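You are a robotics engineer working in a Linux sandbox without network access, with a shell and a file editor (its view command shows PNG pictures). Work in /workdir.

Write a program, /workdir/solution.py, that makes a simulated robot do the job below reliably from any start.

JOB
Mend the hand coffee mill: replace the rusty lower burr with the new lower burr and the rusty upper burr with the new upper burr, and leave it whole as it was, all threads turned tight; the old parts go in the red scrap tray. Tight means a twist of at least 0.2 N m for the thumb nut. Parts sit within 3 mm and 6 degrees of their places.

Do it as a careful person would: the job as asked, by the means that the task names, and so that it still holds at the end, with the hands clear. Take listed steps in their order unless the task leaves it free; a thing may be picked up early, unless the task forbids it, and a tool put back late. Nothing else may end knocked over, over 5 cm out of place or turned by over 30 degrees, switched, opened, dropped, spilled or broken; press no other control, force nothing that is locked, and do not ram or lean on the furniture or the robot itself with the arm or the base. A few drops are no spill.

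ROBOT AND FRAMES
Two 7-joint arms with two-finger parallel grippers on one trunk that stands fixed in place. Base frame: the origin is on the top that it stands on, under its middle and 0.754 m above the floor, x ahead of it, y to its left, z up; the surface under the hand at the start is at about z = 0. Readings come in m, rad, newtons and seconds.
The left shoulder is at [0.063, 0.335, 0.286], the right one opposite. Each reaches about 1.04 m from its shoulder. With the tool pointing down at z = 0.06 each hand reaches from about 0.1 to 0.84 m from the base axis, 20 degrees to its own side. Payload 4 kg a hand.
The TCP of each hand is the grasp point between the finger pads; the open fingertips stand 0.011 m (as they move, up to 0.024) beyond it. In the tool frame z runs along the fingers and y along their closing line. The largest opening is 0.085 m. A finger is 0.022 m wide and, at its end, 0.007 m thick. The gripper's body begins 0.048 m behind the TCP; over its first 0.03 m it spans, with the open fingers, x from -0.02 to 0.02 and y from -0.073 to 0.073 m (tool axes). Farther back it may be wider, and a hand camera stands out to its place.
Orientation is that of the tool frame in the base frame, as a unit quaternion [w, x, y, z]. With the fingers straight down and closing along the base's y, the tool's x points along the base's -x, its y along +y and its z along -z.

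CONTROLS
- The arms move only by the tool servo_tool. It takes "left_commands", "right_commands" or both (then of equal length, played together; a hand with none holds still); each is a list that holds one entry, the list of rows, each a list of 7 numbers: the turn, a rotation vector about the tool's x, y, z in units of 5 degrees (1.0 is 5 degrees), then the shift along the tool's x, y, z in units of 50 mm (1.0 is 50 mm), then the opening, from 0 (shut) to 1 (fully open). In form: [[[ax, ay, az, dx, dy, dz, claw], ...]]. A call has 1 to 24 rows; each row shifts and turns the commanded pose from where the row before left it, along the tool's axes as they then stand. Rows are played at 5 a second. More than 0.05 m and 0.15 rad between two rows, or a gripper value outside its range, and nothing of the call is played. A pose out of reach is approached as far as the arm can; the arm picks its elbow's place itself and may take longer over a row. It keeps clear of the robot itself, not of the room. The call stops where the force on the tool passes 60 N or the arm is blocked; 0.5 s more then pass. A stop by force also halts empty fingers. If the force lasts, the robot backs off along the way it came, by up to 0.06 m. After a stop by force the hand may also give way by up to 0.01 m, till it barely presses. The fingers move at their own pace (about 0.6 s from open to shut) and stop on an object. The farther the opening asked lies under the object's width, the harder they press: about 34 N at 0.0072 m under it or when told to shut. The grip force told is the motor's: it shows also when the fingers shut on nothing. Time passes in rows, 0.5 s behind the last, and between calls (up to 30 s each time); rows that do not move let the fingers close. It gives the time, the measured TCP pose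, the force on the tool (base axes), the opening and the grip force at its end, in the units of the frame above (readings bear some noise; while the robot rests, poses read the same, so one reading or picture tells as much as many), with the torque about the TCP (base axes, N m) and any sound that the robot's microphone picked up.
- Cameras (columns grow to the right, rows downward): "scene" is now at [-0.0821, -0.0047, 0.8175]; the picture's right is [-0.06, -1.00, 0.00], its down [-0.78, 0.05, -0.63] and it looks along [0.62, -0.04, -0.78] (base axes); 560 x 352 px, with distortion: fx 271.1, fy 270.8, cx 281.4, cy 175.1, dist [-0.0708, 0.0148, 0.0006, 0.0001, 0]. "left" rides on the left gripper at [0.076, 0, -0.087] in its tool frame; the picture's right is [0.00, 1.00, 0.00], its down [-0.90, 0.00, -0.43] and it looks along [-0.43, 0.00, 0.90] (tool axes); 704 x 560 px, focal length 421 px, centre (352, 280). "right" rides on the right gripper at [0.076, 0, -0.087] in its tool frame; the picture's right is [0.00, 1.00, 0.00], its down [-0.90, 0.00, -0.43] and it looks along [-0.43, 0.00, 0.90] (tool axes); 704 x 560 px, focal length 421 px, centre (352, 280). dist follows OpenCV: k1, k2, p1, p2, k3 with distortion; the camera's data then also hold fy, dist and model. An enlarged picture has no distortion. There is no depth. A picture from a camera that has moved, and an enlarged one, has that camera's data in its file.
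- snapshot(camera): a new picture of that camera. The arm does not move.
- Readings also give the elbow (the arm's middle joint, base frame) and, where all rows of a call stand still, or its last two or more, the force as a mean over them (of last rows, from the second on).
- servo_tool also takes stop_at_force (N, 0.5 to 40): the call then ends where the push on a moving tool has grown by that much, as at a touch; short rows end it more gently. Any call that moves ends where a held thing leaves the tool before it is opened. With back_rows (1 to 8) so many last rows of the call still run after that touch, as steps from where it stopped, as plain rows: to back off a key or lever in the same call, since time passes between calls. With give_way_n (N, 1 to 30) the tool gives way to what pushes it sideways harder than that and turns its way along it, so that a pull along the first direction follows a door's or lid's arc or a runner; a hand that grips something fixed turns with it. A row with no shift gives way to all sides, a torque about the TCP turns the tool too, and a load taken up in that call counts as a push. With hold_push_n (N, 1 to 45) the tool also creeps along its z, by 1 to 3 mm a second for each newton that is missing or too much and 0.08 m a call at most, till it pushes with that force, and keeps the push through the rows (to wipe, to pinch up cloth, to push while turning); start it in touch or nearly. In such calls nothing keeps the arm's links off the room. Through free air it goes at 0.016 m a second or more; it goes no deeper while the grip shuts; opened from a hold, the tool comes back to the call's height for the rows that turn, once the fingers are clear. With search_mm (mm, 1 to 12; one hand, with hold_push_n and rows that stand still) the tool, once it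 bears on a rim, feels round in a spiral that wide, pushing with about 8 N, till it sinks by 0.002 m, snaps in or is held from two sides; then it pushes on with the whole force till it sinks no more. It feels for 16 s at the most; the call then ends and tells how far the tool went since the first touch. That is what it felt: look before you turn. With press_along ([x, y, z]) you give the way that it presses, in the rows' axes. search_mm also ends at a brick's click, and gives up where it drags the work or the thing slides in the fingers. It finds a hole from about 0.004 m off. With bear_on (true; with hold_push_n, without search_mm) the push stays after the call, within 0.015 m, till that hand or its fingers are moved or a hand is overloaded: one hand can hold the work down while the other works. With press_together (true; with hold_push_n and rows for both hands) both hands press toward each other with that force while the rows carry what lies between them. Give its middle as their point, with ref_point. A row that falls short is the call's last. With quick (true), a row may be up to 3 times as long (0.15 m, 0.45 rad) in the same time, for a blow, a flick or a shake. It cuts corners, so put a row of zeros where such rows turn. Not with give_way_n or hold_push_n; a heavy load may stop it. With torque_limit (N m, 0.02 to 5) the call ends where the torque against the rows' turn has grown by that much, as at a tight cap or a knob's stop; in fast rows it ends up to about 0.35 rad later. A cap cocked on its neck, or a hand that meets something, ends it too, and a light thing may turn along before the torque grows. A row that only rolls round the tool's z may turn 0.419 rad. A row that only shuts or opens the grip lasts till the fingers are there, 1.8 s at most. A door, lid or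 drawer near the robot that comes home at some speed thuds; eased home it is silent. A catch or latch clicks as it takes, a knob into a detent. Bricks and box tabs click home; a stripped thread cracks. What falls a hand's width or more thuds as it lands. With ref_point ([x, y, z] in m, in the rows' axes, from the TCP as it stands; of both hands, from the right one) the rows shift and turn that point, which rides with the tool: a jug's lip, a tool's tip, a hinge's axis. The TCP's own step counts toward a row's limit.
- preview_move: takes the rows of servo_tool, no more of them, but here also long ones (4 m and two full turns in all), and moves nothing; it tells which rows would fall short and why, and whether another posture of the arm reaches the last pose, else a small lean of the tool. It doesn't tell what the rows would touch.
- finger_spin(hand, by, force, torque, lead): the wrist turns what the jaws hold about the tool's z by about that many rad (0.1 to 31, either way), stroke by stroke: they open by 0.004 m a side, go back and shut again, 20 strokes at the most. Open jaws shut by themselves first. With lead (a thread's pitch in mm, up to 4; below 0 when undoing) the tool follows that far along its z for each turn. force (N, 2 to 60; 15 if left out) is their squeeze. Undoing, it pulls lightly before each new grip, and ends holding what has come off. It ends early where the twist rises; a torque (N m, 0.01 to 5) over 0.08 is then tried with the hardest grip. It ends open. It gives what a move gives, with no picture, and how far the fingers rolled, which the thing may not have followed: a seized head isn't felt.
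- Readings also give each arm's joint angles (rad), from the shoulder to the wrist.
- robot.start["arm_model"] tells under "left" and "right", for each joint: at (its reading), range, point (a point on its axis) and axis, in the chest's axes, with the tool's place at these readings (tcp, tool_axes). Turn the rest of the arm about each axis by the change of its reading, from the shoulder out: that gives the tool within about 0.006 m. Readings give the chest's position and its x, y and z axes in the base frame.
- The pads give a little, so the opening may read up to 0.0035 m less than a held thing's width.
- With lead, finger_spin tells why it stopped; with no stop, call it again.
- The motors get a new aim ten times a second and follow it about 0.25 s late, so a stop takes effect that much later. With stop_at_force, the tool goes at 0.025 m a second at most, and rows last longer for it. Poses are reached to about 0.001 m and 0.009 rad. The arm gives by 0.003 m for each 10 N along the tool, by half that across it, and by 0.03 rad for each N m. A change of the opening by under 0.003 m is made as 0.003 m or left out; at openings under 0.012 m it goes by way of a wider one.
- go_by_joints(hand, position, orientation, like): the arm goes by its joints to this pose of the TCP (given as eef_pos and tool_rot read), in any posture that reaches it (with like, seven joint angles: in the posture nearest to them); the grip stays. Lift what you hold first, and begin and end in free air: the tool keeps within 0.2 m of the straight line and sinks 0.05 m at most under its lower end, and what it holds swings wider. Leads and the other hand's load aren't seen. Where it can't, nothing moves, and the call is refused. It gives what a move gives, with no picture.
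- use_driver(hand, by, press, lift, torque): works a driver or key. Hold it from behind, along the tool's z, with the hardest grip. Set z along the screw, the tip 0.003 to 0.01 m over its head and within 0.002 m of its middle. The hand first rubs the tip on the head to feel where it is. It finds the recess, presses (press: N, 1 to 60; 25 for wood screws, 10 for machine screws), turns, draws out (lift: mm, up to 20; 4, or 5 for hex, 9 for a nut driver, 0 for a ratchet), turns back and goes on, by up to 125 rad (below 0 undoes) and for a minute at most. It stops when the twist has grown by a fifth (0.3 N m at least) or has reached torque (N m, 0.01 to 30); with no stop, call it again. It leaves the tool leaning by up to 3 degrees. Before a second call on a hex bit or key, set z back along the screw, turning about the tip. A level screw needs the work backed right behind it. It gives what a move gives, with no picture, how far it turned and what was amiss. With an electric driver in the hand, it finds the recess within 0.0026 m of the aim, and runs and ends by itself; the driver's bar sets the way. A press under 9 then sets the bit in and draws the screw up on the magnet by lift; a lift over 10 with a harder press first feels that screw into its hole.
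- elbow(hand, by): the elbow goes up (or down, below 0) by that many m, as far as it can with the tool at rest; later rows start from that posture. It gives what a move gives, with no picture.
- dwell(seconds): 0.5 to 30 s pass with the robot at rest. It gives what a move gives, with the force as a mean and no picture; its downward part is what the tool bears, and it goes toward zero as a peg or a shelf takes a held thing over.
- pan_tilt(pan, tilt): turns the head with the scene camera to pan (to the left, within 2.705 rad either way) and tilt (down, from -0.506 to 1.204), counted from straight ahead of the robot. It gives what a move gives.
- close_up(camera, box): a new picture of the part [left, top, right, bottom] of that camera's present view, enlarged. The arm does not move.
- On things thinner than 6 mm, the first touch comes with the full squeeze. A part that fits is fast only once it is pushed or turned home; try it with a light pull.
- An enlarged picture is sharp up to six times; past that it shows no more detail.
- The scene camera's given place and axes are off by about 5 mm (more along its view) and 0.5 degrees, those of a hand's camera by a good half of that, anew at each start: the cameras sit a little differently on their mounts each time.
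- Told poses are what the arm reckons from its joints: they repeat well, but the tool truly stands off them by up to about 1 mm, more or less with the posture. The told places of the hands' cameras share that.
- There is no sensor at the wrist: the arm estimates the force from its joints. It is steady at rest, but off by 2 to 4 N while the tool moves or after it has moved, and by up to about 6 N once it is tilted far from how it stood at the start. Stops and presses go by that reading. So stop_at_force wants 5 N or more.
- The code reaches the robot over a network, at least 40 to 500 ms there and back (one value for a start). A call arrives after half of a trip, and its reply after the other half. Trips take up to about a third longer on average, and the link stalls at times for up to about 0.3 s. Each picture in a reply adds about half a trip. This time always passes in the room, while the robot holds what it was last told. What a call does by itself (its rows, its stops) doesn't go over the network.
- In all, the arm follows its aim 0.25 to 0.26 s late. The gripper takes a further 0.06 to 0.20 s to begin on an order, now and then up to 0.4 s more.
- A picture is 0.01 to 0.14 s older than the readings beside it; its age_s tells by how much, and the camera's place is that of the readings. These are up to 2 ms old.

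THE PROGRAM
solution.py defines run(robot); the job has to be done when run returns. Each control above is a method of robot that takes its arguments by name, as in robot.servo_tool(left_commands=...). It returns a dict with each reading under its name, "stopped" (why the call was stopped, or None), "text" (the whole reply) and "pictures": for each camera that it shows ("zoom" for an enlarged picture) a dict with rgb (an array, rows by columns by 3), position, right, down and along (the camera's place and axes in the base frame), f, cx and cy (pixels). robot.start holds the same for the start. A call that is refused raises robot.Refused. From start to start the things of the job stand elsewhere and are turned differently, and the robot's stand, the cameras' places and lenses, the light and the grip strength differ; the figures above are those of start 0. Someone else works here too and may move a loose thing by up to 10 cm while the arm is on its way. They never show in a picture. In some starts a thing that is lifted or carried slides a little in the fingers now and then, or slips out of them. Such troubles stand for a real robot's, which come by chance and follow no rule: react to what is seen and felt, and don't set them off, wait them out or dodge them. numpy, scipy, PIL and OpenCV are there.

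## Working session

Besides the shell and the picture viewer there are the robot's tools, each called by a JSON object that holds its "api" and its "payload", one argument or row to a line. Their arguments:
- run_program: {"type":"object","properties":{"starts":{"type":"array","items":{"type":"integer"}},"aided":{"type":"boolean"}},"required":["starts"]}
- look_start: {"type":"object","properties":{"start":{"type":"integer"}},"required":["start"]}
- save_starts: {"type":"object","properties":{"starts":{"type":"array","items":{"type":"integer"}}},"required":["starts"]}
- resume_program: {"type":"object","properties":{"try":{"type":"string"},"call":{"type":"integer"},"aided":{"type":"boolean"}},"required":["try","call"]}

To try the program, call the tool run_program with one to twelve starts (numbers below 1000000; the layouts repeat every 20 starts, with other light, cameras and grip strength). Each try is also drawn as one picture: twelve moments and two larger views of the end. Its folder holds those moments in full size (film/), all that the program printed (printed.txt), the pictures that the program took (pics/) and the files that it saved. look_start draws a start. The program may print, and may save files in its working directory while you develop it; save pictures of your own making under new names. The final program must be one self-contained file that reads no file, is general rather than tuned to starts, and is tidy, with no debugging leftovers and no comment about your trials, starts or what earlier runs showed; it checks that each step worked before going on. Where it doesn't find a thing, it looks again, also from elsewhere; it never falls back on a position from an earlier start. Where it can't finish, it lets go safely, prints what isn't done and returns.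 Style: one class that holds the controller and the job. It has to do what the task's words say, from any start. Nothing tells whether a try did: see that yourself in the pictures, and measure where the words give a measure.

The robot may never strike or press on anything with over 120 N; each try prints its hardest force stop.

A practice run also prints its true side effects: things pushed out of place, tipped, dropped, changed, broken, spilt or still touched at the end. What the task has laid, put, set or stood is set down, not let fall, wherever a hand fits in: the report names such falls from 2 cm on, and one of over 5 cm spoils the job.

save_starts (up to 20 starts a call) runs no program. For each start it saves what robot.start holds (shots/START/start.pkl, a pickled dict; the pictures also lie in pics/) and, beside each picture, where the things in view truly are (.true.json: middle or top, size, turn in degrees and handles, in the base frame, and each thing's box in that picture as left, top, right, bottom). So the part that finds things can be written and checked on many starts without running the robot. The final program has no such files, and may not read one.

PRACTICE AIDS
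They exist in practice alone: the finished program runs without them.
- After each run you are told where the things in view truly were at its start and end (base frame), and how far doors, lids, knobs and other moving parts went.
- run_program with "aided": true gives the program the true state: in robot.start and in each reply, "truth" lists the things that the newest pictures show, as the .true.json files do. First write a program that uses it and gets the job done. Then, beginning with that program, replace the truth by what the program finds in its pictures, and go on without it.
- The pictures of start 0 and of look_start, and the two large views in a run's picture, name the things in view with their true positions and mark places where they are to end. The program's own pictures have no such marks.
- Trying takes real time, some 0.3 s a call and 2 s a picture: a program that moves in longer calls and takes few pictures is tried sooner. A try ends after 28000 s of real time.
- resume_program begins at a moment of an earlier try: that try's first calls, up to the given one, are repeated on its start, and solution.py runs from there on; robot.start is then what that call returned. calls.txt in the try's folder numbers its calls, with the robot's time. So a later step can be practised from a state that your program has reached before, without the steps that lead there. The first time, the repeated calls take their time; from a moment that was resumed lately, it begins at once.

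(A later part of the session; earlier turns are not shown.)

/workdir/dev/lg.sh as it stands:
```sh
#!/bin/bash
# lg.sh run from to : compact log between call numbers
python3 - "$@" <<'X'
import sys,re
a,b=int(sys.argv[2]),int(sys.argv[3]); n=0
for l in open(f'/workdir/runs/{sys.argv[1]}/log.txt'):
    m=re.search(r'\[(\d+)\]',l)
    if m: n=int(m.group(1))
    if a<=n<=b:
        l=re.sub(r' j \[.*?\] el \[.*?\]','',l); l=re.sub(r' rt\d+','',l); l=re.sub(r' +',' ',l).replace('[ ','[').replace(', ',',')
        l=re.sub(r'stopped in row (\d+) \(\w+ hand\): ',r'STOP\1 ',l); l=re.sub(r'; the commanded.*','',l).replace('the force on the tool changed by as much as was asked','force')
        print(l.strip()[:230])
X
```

{"api": "run_program", "payload": {
  "starts": [2,3,4,5,6,7,8,9,10,11,12,16],
  "aided": true
}}

```text
start 2: the program ran to its end; ended at 757 s after 405 calls; force stops 0; side effects: none; picture: runs/013_start2/film.png
truly, at the start (base frame, m): new lower burr middle [0.711, -0.258, 0.007], turned 14.0 degrees; new upper burr middle [0.595, -0.3, 0.023], turned 90.0 degrees; burr housing middle [0.555, -0.03, 0.139], turned 90.0 degrees; bean hopper middle [0.555, -0.03, 0.191], turned 90.0 degrees; mill crank middle [0.555, 0.014, 0.246], turned 90.0 degrees; thumb nut middle [0.555, -0.03, 0.247], turned 90.0 degrees; mill scrap top [0.595, 0.225, 0.016], turned 90.0 degrees; coffee mill leaflet middle [0.225, -0.03, 0.133], turned 90.0 degrees; coffee mill base middle [0.558, -0.03, 0.131], turned 90.0 degrees; oak work board middle [0.53, -0.03, 0.006], turned 90.0 degrees; icing tip middle [0.18, -0.33, 0.019], turned 99.0 degrees; red scrap tray middle [0.595, 0.225, 0.025], turned 90.0 degrees
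truly, at the end (base frame, m): new lower burr middle [0.556, -0.03, 0.123], turned 17.0 degrees; new upper burr middle [0.556, -0.03, 0.14], turned 90.0 degrees; burr housing middle [0.555, -0.029, 0.139], turned 90.0 degrees; bean hopper middle [0.556, -0.03, 0.191], turned 89.0 degrees; mill crank middle [0.554, 0.013, 0.246], turned 92.0 degrees; thumb nut middle [0.555, -0.03, 0.247], turned 77.0 degrees; rusty lower burr middle [0.593, 0.259, 0.023], turned 90.0 degrees; rusty upper burr middle [0.593, 0.19, 0.027], turned 90.0 degrees; mill scrap top [0.593, 0.226, 0.016], turned 90.0 degrees; red scrap tray middle [0.593, 0.226, 0.025], turned 90.0 degrees; icing tip middle [0.18, -0.33, 0.019], turned 99.0 degrees
Mishap: the housing slipped out of the fingers.
TWIST -0.07 gap 1.43  TRUE [0.555, -0.03, 0.248] [0.239, 0.257] yaw 50.0 tilt 0  TRUE [0.553, 0.014, 0.244] [0.22, 0.269] yaw 92.0 tilt 3
TWIST 0.43 gap 0.32  TRUE [0.555, -0.03, 0.247] [0.238, 0.256] yaw 77.0 tilt 0  TRUE [0.554, 0.013, 0.246] [0.224, 0.268] yaw 92.0 tilt 0
The mill is mended.

start 3: the program ran to its end; ended at 653 s after 362 calls; force stops 0; side effects: none; picture: runs/013_start3/film.png
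truly, at the start (base frame, m): new lower burr middle [0.518, -0.26, 0.019], turned -31.0 degrees; new upper burr middle [0.595, -0.3, 0.023], turned 90.0 degrees; burr housing middle [0.555, -0.03, 0.139], turned 90.0 degrees; bean hopper middle [0.555, -0.03, 0.191], turned 90.0 degrees; mill crank middle [0.555, 0.014, 0.246], turned 90.0 degrees; thumb nut middle [0.555, -0.03, 0.247], turned 90.0 degrees; mill scrap top [0.595, 0.225, 0.016], turned 90.0 degrees; coffee mill leaflet middle [0.225, -0.03, 0.133], turned 90.0 degrees; coffee mill base middle [0.558, -0.03, 0.131], turned 90.0 degrees; oak work board middle [0.53, -0.03, 0.006], turned 90.0 degrees; red scrap tray middle [0.595, 0.225, 0.025], turned 90.0 degrees
truly, at the end (base frame, m): burr housing middle [0.556, -0.03, 0.139], turned 90.0 degrees; bean hopper middle [0.556, -0.03, 0.191], turned 25.0 degrees; mill crank middle [0.341, -0.279, 0.013], turned 93.0 degrees; thumb nut middle [0.434, -0.14, 0.021], turned 31.0 degrees; rusty lower burr middle [0.595, 0.261, 0.023], turned 90.0 degrees; rusty upper burr middle [0.595, 0.192, 0.027], turned 90.0 degrees; mill scrap top [0.595, 0.226, 0.016], turned 90.0 degrees; red scrap tray middle [0.595, 0.226, 0.025], turned 90.0 degrees; icing tip middle [0.18, -0.33, 0.019], turned 99.0 degrees
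Mishap: the hopper slipped out of the fingers.
Mishap: the crank slipped out of the fingers.
Mishap: the fingers met something above the crank.
Mishap: the fingers met something above the crank.
Mishap: the fingers met something above the crank.
Mishap: the fingers met something above the crank.
Mishap: the fingers met something above the crank.
Mishap: the fingers met something above the crank.
Mishap: the fingers met something above the crank.
Not done: bring the crank to the mill; bring the thumb nut to the mill; tighten the thumb nut.

start 4: the program ran to its end; ended at 437 s after 213 calls; force stops 0; side effects: none; picture: runs/013_start4/film.png
truly, at the start (base frame, m): new lower burr middle [0.46, -0.247, 0.019], turned -100.0 degrees; new upper burr middle [0.545, -0.25, 0.023], turned 90.0 degrees; burr housing middle [0.505, 0.02, 0.139], turned 90.0 degrees; bean hopper middle [0.505, 0.02, 0.191], turned 90.0 degrees; mill crank middle [0.505, 0.064, 0.246], turned 90.0 degrees; thumb nut middle [0.505, 0.02, 0.247], turned 90.0 degrees; rusty upper burr middle [0.505, 0.02, 0.14], turned 90.0 degrees; mill scrap top [0.545, 0.275, 0.016], turned 90.0 degrees; coffee mill leaflet middle [0.175, 0.02, 0.133], turned 90.0 degrees; coffee mill base middle [0.508, 0.02, 0.131], turned 90.0 degrees
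truly, at the end (base frame, m): new lower burr middle [0.46, -0.247, 0.019], turned -100.0 degrees; new upper burr middle [0.545, -0.25, 0.023], turned 90.0 degrees; burr housing middle [0.406, 0.299, 0.047], turned 90.0 degrees; bean hopper middle [0.426, 0.19, 0.039], turned 90.0 degrees; mill crank middle [0.403, -0.176, 0.033], turned 92.0 degrees; thumb nut middle [0.385, -0.089, 0.021], turned 32.0 degrees; rusty lower burr middle [0.545, 0.307, 0.023], turned 90.0 degrees; rusty upper burr middle [0.545, 0.238, 0.027], turned 90.0 degrees; mill scrap top [0.545, 0.275, 0.016], turned 90.0 degrees; red scrap tray middle [0.545, 0.275, 0.025], turned 90.0 degrees
Mishap: the right hand did not get where it should.
Mishap: the right hand did not get where it should.
Mishap: the right hand did not get where it should.
Mishap: the right hand did not get where it should.
Mishap: the right hand did not get where it should.
Mishap: the right hand did not get where it should.
Mishap: the right hand did not get where it should.
Mishap: the right hand did not get where it should.
Not done: bring the new lower burr to the mill; bring the new upper burr to the mill; bring the housing to the mill; bring the hopper to the mill; bring the crank to the mill; bring the thumb nut to the mill; tighten the thumb nut.

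start 5: the program ran to its end; ended at 742 s after 355 calls; force stops 0; side effects: none; picture: runs/013_start5/film.png
truly, at the start (base frame, m): new lower burr middle [0.564, -0.226, 0.019], turned 166.0 degrees; new upper burr middle [0.595, -0.3, 0.023], turned 90.0 degrees; burr housing middle [0.555, -0.03, 0.139], turned 90.0 degrees; bean hopper middle [0.555, -0.03, 0.191], turned 90.0 degrees; mill crank middle [0.555, 0.014, 0.246], turned 90.0 degrees; thumb nut middle [0.555, -0.03, 0.247], turned 90.0 degrees; rusty upper burr middle [0.555, -0.03, 0.14], turned 90.0 degrees; mill scrap top [0.595, 0.225, 0.016], turned 90.0 degrees; coffee mill leaflet middle [0.225, -0.03, 0.133], turned 90.0 degrees
truly, at the end (base frame, m): new lower burr middle [0.555, -0.03, 0.123], turned 151.0 degrees; new upper burr middle [0.555, -0.03, 0.14], turned 90.0 degrees; burr housing middle [0.554, -0.03, 0.139], turned 89.0 degrees; bean hopper middle [0.555, -0.03, 0.191], turned 90.0 degrees; mill crank middle [0.553, 0.013, 0.246], turned 93.0 degrees; thumb nut middle [0.555, -0.03, 0.247], turned 70.0 degrees; rusty lower burr middle [0.593, 0.258, 0.023], turned 90.0 degrees; rusty upper burr middle [0.594, 0.192, 0.027], turned 91.0 degrees; mill scrap top [0.593, 0.225, 0.016], turned 91.0 degrees; red scrap tray middle [0.593, 0.225, 0.025], turned 91.0 degrees; icing tip middle [0.18, -0.33, 0.019], turned 99.0 degrees
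TWIST 0.51 gap 0.11  TRUE [0.555, -0.03, 0.247] [0.238, 0.256] yaw 70.0 tilt 0  TRUE [0.553, 0.013, 0.246] [0.224, 0.268] yaw 93.0 tilt 0
The mill is mended.

start 6: the program ran to its end; ended at 1317 s after 671 calls; force stops 0; side effects: none; picture: runs/013_start6/film.png
truly, at the start (base frame, m): new lower burr middle [0.518, -0.262, 0.019], turned -162.0 degrees; new upper burr middle [0.595, -0.3, 0.023], turned 90.0 degrees; burr housing middle [0.555, -0.03, 0.139], turned 90.0 degrees; bean hopper middle [0.555, -0.03, 0.191], turned 90.0 degrees; mill crank middle [0.555, 0.014, 0.246], turned 90.0 degrees; thumb nut middle [0.555, -0.03, 0.247], turned 90.0 degrees; mill scrap top [0.595, 0.225, 0.016], turned 90.0 degrees; coffee mill leaflet middle [0.225, -0.03, 0.133], turned 90.0 degrees; coffee mill base middle [0.558, -0.03, 0.131], turned 90.0 degrees; oak work board middle [0.53, -0.03, 0.006], turned 90.0 degrees; icing tip middle [0.18, -0.33, 0.019], turned 99.0 degrees; red scrap tray middle [0.595, 0.225, 0.025], turned 90.0 degrees
truly, at the end (base frame, m): new lower burr middle [0.556, -0.029, 0.123], turned 158.0 degrees; new upper burr middle [0.556, -0.029, 0.14], turned 90.0 degrees; burr housing middle [0.556, -0.03, 0.139], turned 90.0 degrees; bean hopper middle [0.557, -0.031, 0.191], turned 59.0 degrees; mill crank middle [0.545, 0.012, 0.246], turned 105.0 degrees; thumb nut middle [0.556, -0.029, 0.247], turned -165.0 degrees; rusty lower burr middle [0.596, 0.259, 0.023], turned 91.0 degrees; rusty upper burr middle [0.596, 0.191, 0.027], turned 90.0 degrees; mill scrap top [0.596, 0.226, 0.016], turned 90.0 degrees; red scrap tray middle [0.596, 0.226, 0.025], turned 90.0 degrees; icing tip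 middle [0.18, -0.33, 0.019], turned 99.0 degrees
Mishap: the hopper slipped out of the fingers.
Mishap: the hopper slipped out of the fingers.
TWIST 0.34 gap 0.11  TRUE [0.555, -0.03, 0.247] [0.238, 0.256] yaw 71.0 tilt 0  TRUE [0.551, 0.013, 0.246] [0.224, 0.268] yaw 95.0 tilt 0
TWIST -0.02 gap 0.17  TRUE [0.556, -0.03, 0.247] [0.238, 0.256] yaw 17.0 tilt 0  TRUE [0.56, 0.014, 0.246] [0.223, 0.268] yaw 84.0 tilt 0
TWIST 0.23 gap 0.05  TRUE [0.556, -0.03, 0.247] [0.238, 0.256] yaw -60.0 tilt 0  TRUE [0.567, 0.013, 0.246] [0.224, 0.268] yaw 75.0 tilt 0
TWIST 0.3 gap 0.02  TRUE [0.555, -0.03, 0.247] [0.238, 0.256] yaw -73.0 tilt 0  TRUE [0.568, 0.012, 0.246] [0.224, 0.268] yaw 73.0 tilt 0
TWIST 0.4 gap 0.13  TRUE [0.556, -0.029, 0.247] [0.238, 0.256] yaw -165.0 tilt 0  TRUE [0.545, 0.012, 0.246] [0.224, 0.268] yaw 105.0 tilt 0
Not done: bring the thumb nut to the bench; bring the crank to the mill; bring the thumb nut to the mill; tighten the thumb nut.

start 7: the program ran to its end; ended at 1429 s after 604 calls; force stops 0; side effects: none; picture: runs/013_start7/film.png
truly, at the start (base frame, m): new lower burr middle [0.511, -0.263, 0.019], turned 19.0 degrees; new upper burr middle [0.595, -0.3, 0.023], turned 90.0 degrees; burr housing middle [0.555, -0.03, 0.139], turned 90.0 degrees; bean hopper middle [0.555, -0.03, 0.191], turned 90.0 degrees; mill crank middle [0.555, 0.014, 0.246], turned 90.0 degrees; thumb nut middle [0.555, -0.03, 0.247], turned 90.0 degrees; rusty upper burr middle [0.555, -0.03, 0.14], turned 90.0 degrees; mill scrap top [0.595, 0.225, 0.016], turned 90.0 degrees; coffee mill leaflet middle [0.225, -0.03, 0.133], turned 90.0 degrees
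truly, at the end (base frame, m): new lower burr middle [0.556, -0.031, 0.123], turned 11.0 degrees; new upper burr middle [0.556, -0.03, 0.14], turned 90.0 degrees; burr housing middle [0.556, -0.03, 0.139], turned 89.0 degrees; bean hopper middle [0.556, -0.031, 0.191], turned 90.0 degrees; mill crank middle [0.552, 0.013, 0.246], turned 95.0 degrees; thumb nut middle [0.556, -0.03, 0.247], turned 18.0 degrees; rusty lower burr middle [0.594, 0.258, 0.023], turned 90.0 degrees; rusty upper burr middle [0.594, 0.191, 0.027], turned 90.0 degrees; mill scrap top [0.594, 0.226, 0.016], turned 90.0 degrees; red scrap tray middle [0.594, 0.226, 0.025], turned 90.0 degrees; icing tip middle [0.18, -0.33, 0.019], turned 99.0 degrees
TWIST -0.02 gap 2.67  TRUE [0.555, -0.03, 0.249] [0.24, 0.258] yaw 41.0 tilt 0  TRUE [0.551, 0.014, 0.244] [0.219, 0.269] yaw 95.0 tilt 3
TWIST 0.52 gap 0.29  TRUE [0.555, -0.03, 0.247] [0.238, 0.256] yaw 74.0 tilt 0  TRUE [0.551, 0.013, 0.246] [0.224, 0.268] yaw 95.0 tilt 0
TWIST 0.51 gap 0.13  TRUE [0.555, -0.03, 0.247] [0.238, 0.256] yaw 48.0 tilt 0  TRUE [0.561, 0.013, 0.246] [0.224, 0.268] yaw 83.0 tilt 0
TWIST 0.41 gap 0.13  TRUE [0.556, -0.03, 0.247] [0.238, 0.256] yaw 18.0 tilt 0  TRUE [0.552, 0.013, 0.246] [0.224, 0.268] yaw 95.0 tilt 0
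Not done: bring the thumb nut to the bench; bring the crank to the mill; bring the thumb nut to the mill; tighten the thumb nut.

start 8: the program ran to its end; ended at 832 s after 368 calls; force stops 0; side effects: none; picture: runs/013_start8/film.png
truly, at the start (base frame, m): new lower burr middle [0.511, -0.216, 0.019], turned 111.0 degrees; new upper burr middle [0.595, -0.25, 0.023], turned 90.0 degrees; burr housing middle [0.555, 0.02, 0.139], turned 90.0 degrees; bean hopper middle [0.555, 0.02, 0.191], turned 90.0 degrees; mill crank middle [0.555, 0.064, 0.246], turned 90.0 degrees; thumb nut middle [0.555, 0.02, 0.247], turned 90.0 degrees; mill scrap top [0.595, 0.275, 0.016], turned 90.0 degrees; coffee mill leaflet middle [0.225, 0.02, 0.133], turned 90.0 degrees; coffee mill base middle [0.558, 0.02, 0.131], turned 90.0 degrees; red scrap tray middle [0.595, 0.275, 0.025], turned 90.0 degrees; oak work board middle [0.53, 0.02, 0.006], turned 90.0 degrees
truly, at the end (base frame, m): new lower burr middle [0.555, 0.019, 0.123], turned 121.0 degrees; new upper burr middle [0.554, 0.02, 0.14], turned 91.0 degrees; burr housing middle [0.555, 0.019, 0.139], turned 90.0 degrees; bean hopper middle [0.554, 0.018, 0.191], turned 89.0 degrees; mill crank middle [0.553, 0.063, 0.246], turned 92.0 degrees; thumb nut middle [0.555, 0.02, 0.247], turned 65.0 degrees; rusty lower burr middle [0.592, 0.305, 0.023], turned 89.0 degrees; rusty upper burr middle [0.592, 0.236, 0.027], turned 90.0 degrees; mill scrap top [0.592, 0.275, 0.016], turned 90.0 degrees; red scrap tray middle [0.592, 0.275, 0.025], turned 90.0 degrees; icing tip middle [0.18, -0.28, 0.019], turned 99.0 degrees
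TWIST 0.39 gap 0.08  TRUE [0.555, 0.02, 0.247] [0.238, 0.256] yaw 65.0 tilt 0  TRUE [0.553, 0.063, 0.246] [0.224, 0.268] yaw 92.0 tilt 0
The mill is mended.

start 9: the program ran to its end; ended at 825 s after 437 calls; force stops 0; side effects: none; picture: runs/013_start9/film.png
truly, at the start (base frame, m): new lower burr middle [0.618, -0.226, 0.019], turned -94.0 degrees; new upper burr middle [0.595, -0.3, 0.023], turned 90.0 degrees; burr housing middle [0.555, -0.03, 0.139], turned 90.0 degrees; bean hopper middle [0.555, -0.03, 0.191], turned 90.0 degrees; mill crank middle [0.555, 0.014, 0.246], turned 90.0 degrees; thumb nut middle [0.555, -0.03, 0.247], turned 90.0 degrees; mill scrap top [0.595, 0.225, 0.016], turned 90.0 degrees; coffee mill leaflet middle [0.225, -0.03, 0.133], turned 90.0 degrees; coffee mill base middle [0.558, -0.03, 0.131], turned 90.0 degrees; oak work board middle [0.53, -0.03, 0.006], turned 90.0 degrees
truly, at the end (base frame, m): new lower burr middle [0.555, -0.03, 0.123], turned -80.0 degrees; new upper burr middle [0.555, -0.03, 0.14], turned 91.0 degrees; burr housing middle [0.556, -0.029, 0.139], turned 95.0 degrees; bean hopper middle [0.556, -0.029, 0.191], turned 95.0 degrees; mill crank middle [0.554, 0.014, 0.246], turned 92.0 degrees; thumb nut middle [0.555, -0.03, 0.247], turned 67.0 degrees; rusty lower burr middle [0.596, 0.259, 0.023], turned 90.0 degrees; rusty upper burr middle [0.596, 0.194, 0.027], turned 91.0 degrees; mill scrap top [0.595, 0.226, 0.016], turned 91.0 degrees; red scrap tray middle [0.595, 0.226, 0.025], turned 91.0 degrees; icing tip middle [0.18, -0.33, 0.019], turned 99.0 degrees
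Mishap: the new lower burr slipped out of the fingers.
TWIST -0.04 gap 3.39  TRUE [0.555, -0.03, 0.25] [0.241, 0.259] yaw -111.0 tilt 0  TRUE [0.553, 0.014, 0.244] [0.22, 0.269] yaw 92.0 tilt 3
TWIST 0.23 gap 0.28  TRUE [0.555, -0.03, 0.247] [0.238, 0.256] yaw 71.0 tilt 0  TRUE [0.553, 0.013, 0.246] [0.224, 0.268] yaw 92.0 tilt 0
TWIST 0.55 gap 0.27  TRUE [0.555, -0.03, 0.247] [0.238, 0.256] yaw 67.0 tilt 0  TRUE [0.554, 0.014, 0.246] [0.224, 0.268] yaw 92.0 tilt 0
The mill is mended.

start 10: the program ran to its end; ended at 738 s after 358 calls; force stops 0; side effects: none; picture: runs/013_start10/film.png
truly, at the start (base frame, m): new lower burr middle [0.557, -0.223, 0.019], turned -89.0 degrees; new upper burr middle [0.595, -0.3, 0.023], turned 90.0 degrees; burr housing middle [0.555, -0.03, 0.139], turned 90.0 degrees; bean hopper middle [0.555, -0.03, 0.191], turned 90.0 degrees; mill crank middle [0.555, 0.014, 0.246], turned 90.0 degrees; thumb nut middle [0.555, -0.03, 0.247], turned 90.0 degrees; rusty upper burr middle [0.555, -0.03, 0.14], turned 90.0 degrees; mill scrap top [0.595, 0.225, 0.016], turned 90.0 degrees; coffee mill leaflet middle [0.225, -0.03, 0.133], turned 90.0 degrees
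truly, at the end (base frame, m): new lower burr middle [0.555, -0.03, 0.123], turned -99.0 degrees; new upper burr middle [0.556, -0.03, 0.14], turned 90.0 degrees; burr housing middle [0.555, -0.031, 0.139], turned 92.0 degrees; bean hopper middle [0.556, -0.031, 0.191], turned 90.0 degrees; mill crank middle [0.553, 0.013, 0.246], turned 92.0 degrees; thumb nut middle [0.555, -0.03, 0.247], turned 74.0 degrees; rusty lower burr middle [0.593, 0.257, 0.023], turned 91.0 degrees; rusty upper burr middle [0.595, 0.193, 0.027], turned 91.0 degrees; mill scrap top [0.594, 0.225, 0.016], turned 91.0 degrees; red scrap tray middle [0.594, 0.225, 0.025], turned 91.0 degrees; icing tip middle [0.18, -0.33, 0.019], turned 99.0 degrees
TWIST 0.43 gap 0.15  TRUE [0.555, -0.03, 0.247] [0.238, 0.256] yaw 74.0 tilt 0  TRUE [0.553, 0.013, 0.246] [0.224, 0.268] yaw 92.0 tilt 0
The mill is mended.

start 11: the program ran to its end; ended at 914 s after 407 calls; force stops 0; side effects: none; picture: runs/013_start11/film.png
truly, at the start (base frame, m): new lower burr middle [0.66, -0.156, 0.015], turned -21.0 degrees; new upper burr middle [0.595, -0.3, 0.023], turned 90.0 degrees; burr housing middle [0.555, -0.03, 0.139], turned 90.0 degrees; bean hopper middle [0.555, -0.03, 0.191], turned 90.0 degrees; mill crank middle [0.555, 0.014, 0.246], turned 90.0 degrees; thumb nut middle [0.555, -0.03, 0.247], turned 90.0 degrees; mill scrap top [0.595, 0.225, 0.016], turned 90.0 degrees; coffee mill leaflet middle [0.225, -0.03, 0.133], turned 90.0 degrees; coffee mill base middle [0.558, -0.03, 0.131], turned 90.0 degrees
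truly, at the end (base frame, m): new lower burr middle [0.554, -0.03, 0.123], turned -19.0 degrees; new upper burr middle [0.555, -0.03, 0.14], turned 90.0 degrees; burr housing middle [0.556, -0.03, 0.139], turned 95.0 degrees; bean hopper middle [0.556, -0.03, 0.191], turned 89.0 degrees; mill crank middle [0.553, 0.013, 0.246], turned 92.0 degrees; thumb nut middle [0.555, -0.03, 0.247], turned 80.0 degrees; rusty lower burr middle [0.595, 0.259, 0.023], turned 91.0 degrees; rusty upper burr middle [0.596, 0.19, 0.027], turned 90.0 degrees; mill scrap top [0.595, 0.226, 0.016], turned 90.0 degrees; red scrap tray middle [0.595, 0.226, 0.025], turned 90.0 degrees; icing tip middle [0.18, -0.33, 0.019], turned 99.0 degrees
TWIST 0.02 gap 2.28  TRUE [0.555, -0.03, 0.249] [0.24, 0.258] yaw -66.0 tilt 0  TRUE [0.553, 0.014, 0.244] [0.22, 0.269] yaw 92.0 tilt 3
TWIST 0.05 gap 2.22  TRUE [0.555, -0.03, 0.249] [0.24, 0.258] yaw -127.0 tilt 0  TRUE [0.553, 0.014, 0.244] [0.22, 0.269] yaw 92.0 tilt 3
TWIST 0.34 gap 0.43  TRUE [0.555, -0.03, 0.247] [0.238, 0.256] yaw 80.0 tilt 0  TRUE [0.553, 0.013, 0.246] [0.224, 0.268] yaw 92.0 tilt 0
The mill is mended.

start 12: the program ran to its end; ended at 799 s after 394 calls; force stops 0; side effects: none; picture: runs/013_start12/film.png
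truly, at the start (base frame, m): new lower burr middle [0.622, -0.18, 0.013], turned 97.0 degrees; new upper burr middle [0.545, -0.25, 0.023], turned 90.0 degrees; burr housing middle [0.505, 0.02, 0.139], turned 90.0 degrees; bean hopper middle [0.505, 0.02, 0.191], turned 90.0 degrees; mill crank middle [0.505, 0.064, 0.246], turned 90.0 degrees; thumb nut middle [0.505, 0.02, 0.247], turned 90.0 degrees; rusty upper burr middle [0.505, 0.02, 0.14], turned 90.0 degrees; mill scrap top [0.545, 0.275, 0.016], turned 90.0 degrees; coffee mill leaflet middle [0.175, 0.02, 0.133], turned 90.0 degrees; coffee mill base middle [0.508, 0.02, 0.131], turned 90.0 degrees; red scrap tray middle [0.545, 0.275, 0.025], turned 90.0 degrees; oak work board middle [0.48, 0.02, 0.006], turned 90.0 degrees
truly, at the end (base frame, m): new lower burr middle [0.506, 0.021, 0.123], turned 101.0 degrees; new upper burr middle [0.505, 0.021, 0.14], turned 91.0 degrees; burr housing middle [0.505, 0.019, 0.139], turned 90.0 degrees; bean hopper middle [0.505, 0.019, 0.191], turned 92.0 degrees; mill crank middle [0.503, 0.063, 0.246], turned 93.0 degrees; thumb nut middle [0.505, 0.02, 0.247], turned 74.0 degrees; rusty lower burr middle [0.546, 0.308, 0.023], turned 91.0 degrees; rusty upper burr middle [0.546, 0.24, 0.027], turned 90.0 degrees; mill scrap top [0.546, 0.276, 0.016], turned 90.0 degrees; red scrap tray middle [0.546, 0.276, 0.025], turned 90.0 degrees
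TWIST 0.39 gap 0.16  TRUE [0.505, 0.02, 0.247] [0.238, 0.256] yaw 74.0 tilt 0  TRUE [0.503, 0.063, 0.246] [0.224, 0.268] yaw 93.0 tilt 0
The mill is mended.

start 16: the program ran to its end; ended at 876 s after 395 calls; force stops 0; side effects: none; picture: runs/013_start16/film.png
truly, at the start (base frame, m): new lower burr middle [0.57, -0.336, 0.014], turned -54.0 degrees; new upper burr middle [0.545, -0.25, 0.023], turned 90.0 degrees; burr housing middle [0.505, 0.02, 0.139], turned 90.0 degrees; bean hopper middle [0.505, 0.02, 0.191], turned 90.0 degrees; mill crank middle [0.505, 0.064, 0.246], turned 90.0 degrees; thumb nut middle [0.505, 0.02, 0.247], turned 90.0 degrees; rusty upper burr middle [0.505, 0.02, 0.14], turned 90.0 degrees; mill scrap top [0.545, 0.275, 0.016], turned 90.0 degrees; coffee mill leaflet middle [0.175, 0.02, 0.133], turned 90.0 degrees
truly, at the end (base frame, m): new upper burr middle [0.506, 0.02, 0.14], turned 89.0 degrees; burr housing middle [0.505, 0.021, 0.139], turned 90.0 degrees; bean hopper middle [0.506, 0.02, 0.191], turned 91.0 degrees; mill crank middle [0.504, 0.063, 0.246], turned 92.0 degrees; thumb nut middle [0.505, 0.02, 0.247], turned -102.0 degrees; rusty lower burr middle [0.544, 0.308, 0.023], turned 90.0 degrees; rusty upper burr middle [0.544, 0.242, 0.027], turned 90.0 degrees; mill scrap top [0.544, 0.275, 0.016], turned 90.0 degrees; red scrap tray middle [0.544, 0.275, 0.025], turned 90.0 degrees
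Mishap: the new lower burr slipped out of the fingers.
Mishap: the thumb nut slipped out of the fingers.
TWIST 0.5 gap 0.14  TRUE [0.505, 0.02, 0.247] [0.238, 0.256] yaw -102.0 tilt 0  TRUE [0.504, 0.063, 0.246] [0.224, 0.268] yaw 92.0 tilt 0
The mill is mended.
```

```bash
cd /workdir; for r in 2 3 6 9 16; do echo == $r; dev/lg.sh 013_start$r 0 900 | grep -B5 -A12 "slipped out" | sed -E 's/ e \[[^]]*\] \[[^]]*\]//; s/Tz [-0-9.]+ //' | cut -c1-200; done
```

```text
== 2
FIT [245] housing sup 0.85 col 0.83 [475.6 249.9 11.4] lean 0.2 yaw -89.9 moved [0. 0. -0.6] TRUE [0.476,0.25,0.047] [0.012,0.082] yaw 90.0 tilt 0
[246] t487.6 l travel.move [475.4 256.4 132.9] h-89.9 F [-1.3,-0.5,1.9] w 0.0743
[247] t491.4 l close_in.feel [475.9 256. 87.9] h-89.8 F [-1.3,-0.5,1.9] w 0.0743
[248] t493.2 l grip.fingers [475.9 256.1 88. ] h-89.9 F [-1.1,-0.5,2.3] w 0.054
[249] t495.2 l lift.feel [475.8 255.7 118.3] h-89.9 F [-1.8,-2.6,0.2] w 0.0435 ['STOP6 the held thing left the tool
Mishap: the housing slipped out of the fingers.
[250] t496.2 l back_off.fingers [475.9 255.9 118.2] h-89.9 F [-1.7,-2.3,-0.1] w 0.054
[251] t498.4 l back_off.feel [475.5 255.7 157.9] h-89.9 F [-1.5,-0.9,0.5] w 0.054
[252] t499.3 l travel.move [475.1 255.9 148.4] h-89.9 F [-1.3,-1.0,0.9] w 0.076
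FIT [253] housing sup 0.84 col 0.85 [477.4 249.7 11.4] lean 0.2 yaw -89.9 moved [1.7 -0.1 -0.6] TRUE [0.477,0.25,0.047] [0.012,0.082] yaw 90.0 tilt 0
[254] t500.5 l travel.move [477.5 255.3 132.9] h-89.9 F [-1.0,-1.7,1.3] w 0.076
[255] t504.3 l close_in.feel [477.3 255.8 88.2] h-89.9 F [-1.5,-1.4,2.1] w 0.076
[256] t506.0 l grip.fingers [477.2 255.3 88.1] h-89.9 F [-2.4,-0.9,1.7] w 0.054
[257] t507.8 l lift.feel [477.1 255.8 118.1] h-89.9 F [-2.0,-2.2,-3.0] w 0.054
[258] t510.1 l travel.move [476.9 255.4 351.4] h-89.9 F [-1.8,-0.6,-2.8] w 0.054
[259] t511.9 l travel.move [555. 114.9 351.1] h-90.2 F [-1.2,-0.9,-2.3] w 0.054
FIT [260] base sup 0.56 col 0.67 [555.2 -29.6 11.2] lean 0.0 yaw -0.0 moved [-0.2 0.1 -0.8] TRUE [0.558,-0.03,0.131] [0.012,0.25] yaw 90.0 tilt 0
FIT [261] housing sup 0.87 col 0.83 [554.8 109. 274.7] lean 0.1 yaw -90.2 moved [0. 0.1 0.3] TRUE [0.555,0.109,0.31] [0.275,0.345] yaw 90.0 tilt 0
== 3
[267] t511.2 l travel.move [432.1 140.5 122.2] h-89.9 F [1.3,0.6,1.5] w 0.0163
[268] t515.0 l close_in.feel [431.9 140.2 77.3] h-90.0 F [0.5,0.2,1.1] w 0.0163
[269] t516.0 l grip.fingers [431.9 140.3 77.3] h-89.9 F [0.5,0.7,1.5] w 0.0044
[270] t517.7 l lift.feel [432.4 140.3 107.6] h-90.0 F [1.1,0.2,-2.1] w 0.0044
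[271] t519.0 l travel.move [432.8 140.4 201.9] h-89.9 F [1.4,0.4,0.1] w 0.0 ['STOP4 the held thing left the tool
Mishap: the hopper slipped out of the fingers.
[272] t521.2 l back_off.feel [432.5 140.7 241.6] h-90.0 F [0.5,1.0,-1.3] w 0.0
[273] t522.5 l travel.move [432.9 140.3 136.9] h-89.9 F [0.0,0.6,1.8] w 0.016
FIT [274] hopper sup 0.26 col 0.24 [480.5 145.6 11.8] lean 0.0 yaw -89.9 moved [4.6 5.2 -0.2] TRUE [0.428,0.141,0.039] [0.012,0.066] yaw 91.0 tilt 0
FIT [276] hopper sup 0.90 col 0.67 [428.3 140.8 12. ] lean 0.0 yaw 0.0 moved [0.5 0.7 0. ] TRUE [0.428,0.141,0.039] [0.012,0.066] yaw 91.0 tilt 0
[277] t524.4 l travel.move [432.5 140.8 309.5] h-90.1 F [1.2,-0.3,0.8] w 0.016
[278] t528.6 l find.travel [410.2 101.8 309.8] h-25.0 F [1.0,0.7,0.0] w 0.016
[279] t530.2 l travel.move [410.8 102. 137.3] h-24.9 F [0.3,0.2,2.1] w 0.016
FIT [280] hopper sup 0.88 col 0.44 [428.9 140.8 12.3] lean 0.1 yaw 0.0 moved [0.5 -0. 0.3] TRUE [0.428,0.141,0.039] [0.012,0.066] yaw 91.0 tilt 0
[281] t531.2 l travel.move [410.7 102. 121.9] h-24.9 F [-1.1,0.3,2.8] w 0.016
[282] t535.0 l close_in.feel [410.8 102. 77.3] h-24.9 F [0.5,-0.5,2.1] w 0.016
[283] t536.2 l grip.fingers [410.7 102. 77.3] h-24.9 F [0.4,0.2,2.6] w 0.004
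[284] t538.0 l lift.feel [411. 101.8 107.6] h-25.0 F [1.6,0.7,-1.3] w 0.004
--
[304] t575.9 r travel.move [435.5 -288.9 82.7] h-88.2 F [-0.2,-0.2,-0.9] w 0.0359
[305] t579.7 r close_in.feel [434.6 -289.1 37.3] h-88.2 F [0.7,-0.7,0.0] w 0.0359
[306] t580.9 r grip.fingers [434.8 -289.1 37.4] h-88.3 F [0.8,-0.4,0.1] w 0.0141
[307] t582.6 r lift.feel [435.4 -288.7 67.7] h-88.3 F [0.2,0.7,-2.0] w 0.0141
[308] t584.8 r travel.move [434.8 -288.8 297. ] h-88.3 F [-0.8,1.1,-2.4] w 0.0 ['heard: thud','STOP9 the held thing left the tool
Mishap: the crank slipped out of the fingers.
[309] t587.0 r back_off.feel [434.6 -289. 337.6] h-88.2 F [-0.1,0.2,-2.1] w 0.0
[310] t588.8 r travel.move [434.6 -288.5 98.5] h-88.2 F [1.6,0.4,0.7] w 0.0359
FIT [311] crank sup 0.14 col 0.00 [437.4 -308.1 12. ] lean 0.0 yaw -90.3 moved [1.9 1.5 0. ] TRUE [0.339,-0.28,0.013] [-0.007,0.032] yaw 90.0 tilt 76
FIT [313] crank sup 0.00 col 0.00 [323.6 -202.3 0. ] lean 0.0 yaw -160.0 moved [0. 0. 0.] TRUE [0.339,-0.28,0.013] [-0.007,0.032] yaw 90.0 tilt 76
FIT [314] crank sup 0.00 col 0.00 [328. -202.5 0. ] lean 0.0 yaw -152.0 moved [0. 0. 0.] TRUE [0.339,-0.28,0.013] [-0.007,0.032] yaw 90.0 tilt 76
FIT [315] crank sup 0.00 col 0.00 [346.4 -196. 0. ] lean 0.0 yaw -128.0 moved [0. 0. 0.] TRUE [0.339,-0.28,0.013] [-0.007,0.032] yaw 90.0 tilt 76
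FIT [316] crank sup 0.00 col 0.00 [542.1 -195.5 12. ] lean 0.0 yaw -24.0 moved [0. 0. 0.] TRUE [0.339,-0.28,0.013] [-0.007,0.032] yaw 90.0 tilt 76
[317] t592.5 r travel.move [434.7 -288.4 310.4] h-88.4 F [1.7,0.5,-1.8] w 0.0359
[320] t597.3 r search.travel [421.9 -121.5 409.7] h-0.1 F [1.4,0.3,-2.6] w 0.0359
FIT [322] crank sup 0.98 col 1.00 [324.2 -238.1 -0. ] lean 0.0 yaw 89.8 moved [0.3 0. -0. ] TRUE [0.339,-0.28,0.013] [-0.007,0.032] yaw 90.0 tilt 76
[325] t607.4 r find.travel [323.8 -258.9 310.1] h89.8 F [-0.6,1.2,-0.2] w 0.0359
[326] t609.0 r travel.move [323.9 -259.2 86.7] h89.8 F [-0.4,0.1,-1.1] w 0.0359
== 6
[262] t517.2 l travel.move [431.8 139.1 121. ] h-90.2 F [-0.5,-1.0,1.4] w 0.016
[263] t521.7 l close_in.feel [432.2 139. 76.6] h-90.2 F [-0.7,-2.0,2.3] w 0.016
[264] t522.7 l grip.fingers [432.2 139. 76.6] h-90.2 F [-0.6,-2.1,2.2] w 0.0044
[265] t524.4 l lift.feel [431.9 138.7 107.9] h-90.2 F [-0.3,0.1,0.3] w 0.0076
[266] t525.4 l travel.move [431.9 139.7 151.6] h-90.2 F [-0.8,-1.8,-0.4] w 0.0 ['STOP2 the held thing left the tool
Mishap: the hopper slipped out of the fingers.
[267] t527.5 l back_off.feel [432. 139.5 192. ] h-90.2 F [0.3,-0.7,-1.7] w 0.0
[268] t528.6 l travel.move [431.8 139.5 137.4] h-90.2 F [-0.5,-0.8,1.9] w 0.016
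FIT [269] hopper sup 0.88 col 0.57 [463. 138.2 12. ] lean 0.0 yaw -90.2 moved [-11.8 -1.4 -0. ] TRUE [0.462,0.138,0.039] [0.012,0.066] yaw 76.0 tilt 0
[270] t529.7 l travel.move [420.2 138.1 137. ] h-90.2 F [0.9,-0.2,0.2] w 0.016
FIT [271] hopper sup 0.88 col 0.59 [463.1 137.9 12.2] lean 0.0 yaw -90.2 moved [0. -0.3 0.2] TRUE [0.462,0.138,0.039] [0.012,0.066] yaw 76.0 tilt 0
[272] t530.8 l travel.move [419.8 137.9 121.9] h-90.2 F [0.0,-1.3,2.2] w 0.016
[273] t534.6 l close_in.feel [420.3 137.6 77.2] h-90.2 F [-0.9,-1.6,3.0] w 0.016
[274] t535.8 l grip.fingers [420.3 137.7 77.1] h-90.2 F [-0.6,-1.4,3.0] w 0.0016
Mishap: the hopper slipped out of the fingers.
[275] t537.9 l back_off.feel [419.6 138. 117.4] h-90.2 F [-0.2,0.2,-3.3] w 0.0016
[276] t539.3 l travel.move [419.9 137.4 137.4] h-90.2 F [-1.3,-1.3,-0.3] w 0.016
FIT [277] hopper sup 0.88 col 0.49 [454.8 138.6 12. ] lean 0.0 yaw -90.2 moved [-8.4 0.8 -0. ] TRUE [0.454,0.138,0.039] [0.012,0.066] yaw 74.0 tilt 0
[278] t540.8 l travel.move [412.9 127.3 136.7] h-75.0 F [0.2,-0.4,0.9] w 0.016
FIT [279] hopper sup 0.86 col 0.42 [454.8 138.6 12.1] lean 0.0 yaw -90.2 moved [-0. 0.1 0.1] TRUE [0.454,0.138,0.039] [0.012,0.066] yaw 74.0 tilt 0
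[280] t541.9 l travel.move [413.5 127.9 122.3] h-75.2 F [0.3,-2.4,2.4] w 0.016
[281] t545.7 l close_in.feel [412.7 127.3 76.9] h-75.2 F [0.3,-0.5,2.0] w 0.016
[282] t546.9 l grip.fingers [413.4 127.2 77.2] h-75.2 F [-1.0,-0.7,2.1] w 0.0044
[283] t548.6 l lift.feel [413.8 127.6 107.9] h-75.2 F [-1.4,-1.5,-0.7] w 0.0044
[284] t551.0 l travel.move [413. 127.6 339.4] h-75.0 F [-0.4,0.2,-1.6] w 0.0044
[285] t553.1 l travel.move [512.1 9.3 339.2] h-90.0 F [-0.9,0.0,0.1] w 0.0044
FIT [286] housing sup 0.88 col 0.52 [555.9 -30.2 103.6] lean 0.1 yaw -90.0 moved [0.4 -0. -0.4] TRUE [0.555,-0.031,0.139] [0.104,0.174] yaw 90.0 tilt 0
== 9
[198] t403.2 r travel.move [616.5 -230.7 80.2] h69.9 F [-1.2,0.2,-0.4] w 0.0742
[199] t407.1 r close_in.feel [616.3 -230.7 35.8] h69.9 F [1.0,-1.9,0.4] w 0.0742
[200] t408.8 r grip.fingers [616.4 -230.9 35.8] h69.8 F [0.9,-1.3,0.0] w 0.0562
[201] t410.6 r lift.feel [616.5 -230.5 65.3] h69.9 F [0.2,-1.4,-4.5] w 0.0562
[202] t412.5 r travel.move [615.8 -230.5 221.6] h69.9 F [-0.2,-0.7,-1.6] w 0.0 ['heard: thud','STOP6 the held thing left the tool
Mishap: the new lower burr slipped out of the fingers.
[203] t414.8 r back_off.feel [616.3 -231. 261.6] h70.1 F [-0.8,-0.9,-1.6] w 0.0
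[204] t416.2 r travel.move [616.1 -231.1 94.7] h70.3 F [-0.9,1.2,-0.8] w 0.0742
FIT [205] new lower burr sup 0.88 col 1.00 teeth 0.0425 [619.9 -226.5 12.1] lean 0.0 yaw 69.9 moved [2. -1.9 0.1] TRUE [0.62,-0.228,0.019] [0.012,0.025] yaw -87.0 tilt 0
[206] t417.5 r travel.move [617.4 -232.4 80.1] h70.1 F [-0.3,-2.3,-1.5] w 0.0742
[207] t421.3 r close_in.feel [617.8 -232.3 35.1] h70.0 F [0.1,-0.6,-0.6] w 0.0742
[208] t422.9 r grip.fingers [618.1 -232.6 35.2] h70.0 F [-1.1,-0.9,-0.2] w 0.0551
[209] t424.8 r lift.feel [617.4 -232.1 65.5] h70.0 F [-0.7,-1.8,-5.4] w 0.0551
[210] t427.2 r travel.move [617.9 -233.4 309.5] h70.1 F [-0.7,-0.9,-3.5] w 0.0551
[211] t428.8 r travel.move [504.2 -168. 309.7] h70.0 F [0.1,-0.8,-3.6] w 0.0551
FIT [212] base sup 0.75 col 1.00 [554.1 -28.6 11.3] lean 0.1 yaw 0.0 moved [0.2 1.3 -0.7] TRUE [0.557,-0.03,0.131] [0.012,0.25] yaw 90.0 tilt 0
FIT [213] new lower burr sup 0.95 col 1.00 teeth 0.0508 [505.8 -161.9 287.5] lean 0.4 yaw 70.0 moved [-0.5 0.2 0.9] TRUE [0.506,-0.163,0.293] [0.287,0.3] yaw -87.0 tilt 0
[214] t431.0 r travel.move [552.4 -36.2 310.2] h70.0 F [-1.1,0.9,-2.2] w 0.054
== 16
FIT [199] new lower burr sup 0.90 col 1.00 teeth 0.0290 [568.6 -334.1 5.3] lean 16.3 yaw -0.5 moved [0.2 -1.7 -2.3] TRUE [0.57,-0.337,0.014] [-0.003,0.031] yaw -54.0 tilt 16
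[200] t461.5 r travel.move [566.6 -346.2 70.8] h70.9 F [-1.6,0.0,1.5] w 0.074
[201] t465.5 r close_in.feel [566.6 -346.6 26. ] h71.0 F [-1.5,0.8,1.9] w 0.074
[202] t467.4 r grip.fingers [566.7 -346.7 26.1] h71.0 F [-1.3,0.7,2.2] w 0.0548
[203] t469.0 r lift.feel [566.7 -346.6 47.6] h70.8 F [-1.6,-0.7,0.0] w 0.0089 ['STOP5 the held thing left the tool
Mishap: the new lower burr slipped out of the fingers.
[204] t470.4 r back_off.fingers [566.6 -346.5 47.5] h70.9 F [-1.6,-0.9,0.0] w 0.0189
[205] t472.9 r back_off.feel [566.4 -346.4 87.7] h70.9 F [-1.4,0.5,0.6] w 0.0189
[206] t474.5 r travel.move [566.1 -345.5 87.8] h70.3 F [-1.7,-0.3,1.4] w 0.0744
FIT [207] new lower burr sup 0.91 col 1.00 teeth 0.0292 [567.3 -334.5 5.4] lean 15.9 yaw 72.1 moved [-1.2 -0.4 -1.9] TRUE [0.568,-0.337,0.014] [-0.003,0.031] yaw -51.0 tilt 16
[208] t476.2 r travel.move [565.5 -345.9 71.1] h70.3 F [-1.9,-1.0,0.1] w 0.0744
[209] t480.2 r close_in.feel [565.7 -346.9 26.6] h70.2 F [-0.8,-0.4,2.5] w 0.0744
[210] t482.1 r grip.fingers [565.6 -346.9 26.4] h70.3 F [-0.8,0.2,2.2] w 0.054
[211] t484.2 r lift.feel [565.5 -346.7 56.3] h70.4 F [-1.5,-1.0,-2.1] w 0.054
[212] t486.8 r travel.move [565.1 -346.1 310.1] h70.1 F [-1.3,-0.7,-1.6] w 0.054
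[213] t489.6 r travel.move [454. -117.7 310.7] h70.0 F [-1.3,-0.1,-1.2] w 0.054
FIT [214] base sup 0.72 col 1.00 [506.4 20.1 10.5] lean 0.1 yaw 0.0 moved [1.6 0.1 -1.5] TRUE [0.508,0.02,0.131] [0.012,0.25] yaw 90.0 tilt 0
FIT [215] new lower burr sup 0.95 col 1.00 teeth 0.0465 [456.9 -111.1 285.9] lean 0.4 yaw 70.0 moved [0.6 0.5 -1.3] TRUE [0.455,-0.111,0.292] [0.285,0.299] yaw -51.0 tilt 1
--
[318] t704.5 r travel.move [385.4 -87.8 84. ] h69.9 F [-0.4,0.5,0.2] w 0.0422
[319] t708.5 r close_in.feel [384.9 -88. 39.1] h69.9 F [-0.6,0.5,0.1] w 0.0422
[320] t710.4 r grip.fingers [385.2 -87.9 39.4] h69.9 F [0.0,0.6,0.1] w 0.0278
[321] t712.5 r lift.feel [385.7 -88. 69. ] h69.9 F [-1.8,-0.4,-0.8] w 0.0278
[322] t714.6 r travel.move [385.1 -88. 250.7] h69.9 F [-1.1,-0.3,0.0] w 0.0 ['heard: thud','STOP7 the held thing left the tool
Mishap: the thumb nut slipped out of the fingers.
[323] t717.0 r back_off.feel [385. -87.8 291.2] h69.9 F [0.1,-0.2,0.9] w 0.0
[324] t718.9 r travel.move [384.7 -88.4 98.8] h69.9 F [-0.2,0.4,0.4] w 0.0425
FIT [325] thumb nut sup 0.27 col 0.00 [380.5 -87.6 12.1] lean 0.0 yaw 69.9 moved [-4.6 0.1 0.1] TRUE [0.467,-0.109,0.021] [0.012,0.03] yaw 56.0 tilt 0
FIT [327] thumb nut sup 0.73 col 1.00 [468.2 -110.2 11.4] lean 0.0 yaw -0.0 moved [-0.9 1.4 -0.6] TRUE [0.467,-0.109,0.021] [0.012,0.03] yaw 56.0 tilt 0
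[328] t722.6 r travel.move [385.2 -87.4 309.8] h70.0 F [-1.8,1.1,-0.6] w 0.0425
[329] t731.4 r find.travel [468.5 -109.9 309.8] h-94.8 F [-0.6,0.5,0.0] w 0.0425
[330] t733.2 r travel.move [468.2 -110.5 98.5] h-94.8 F [-1.4,0.9,0.6] w 0.0425
FIT [331] thumb nut sup 0.76 col 1.00 [468.5 -109.9 11.3] lean 0.0 yaw 0.0 moved [0.3 0.3 -0.7] TRUE [0.467,-0.109,0.021] [0.012,0.03] yaw 56.0 tilt 0
[332] t735.0 r travel.move [468.8 -109.7 83.7] h-94.8 F [0.1,-0.1,-0.4] w 0.0425
[333] t739.0 r close_in.feel [468.6 -109.9 39.2] h-94.8 F [-0.2,-0.6,0.4] w 0.0425
[334] t740.9 r grip.fingers [468.7 -110.2 39. ] h-94.8 F [0.4,0.4,0.3] w 0.0278
[335] t743.1 r lift.feel [468.5 -110.1 68.9] h-94.8 F [-0.7,-1.2,-2.1] w 0.0278
```

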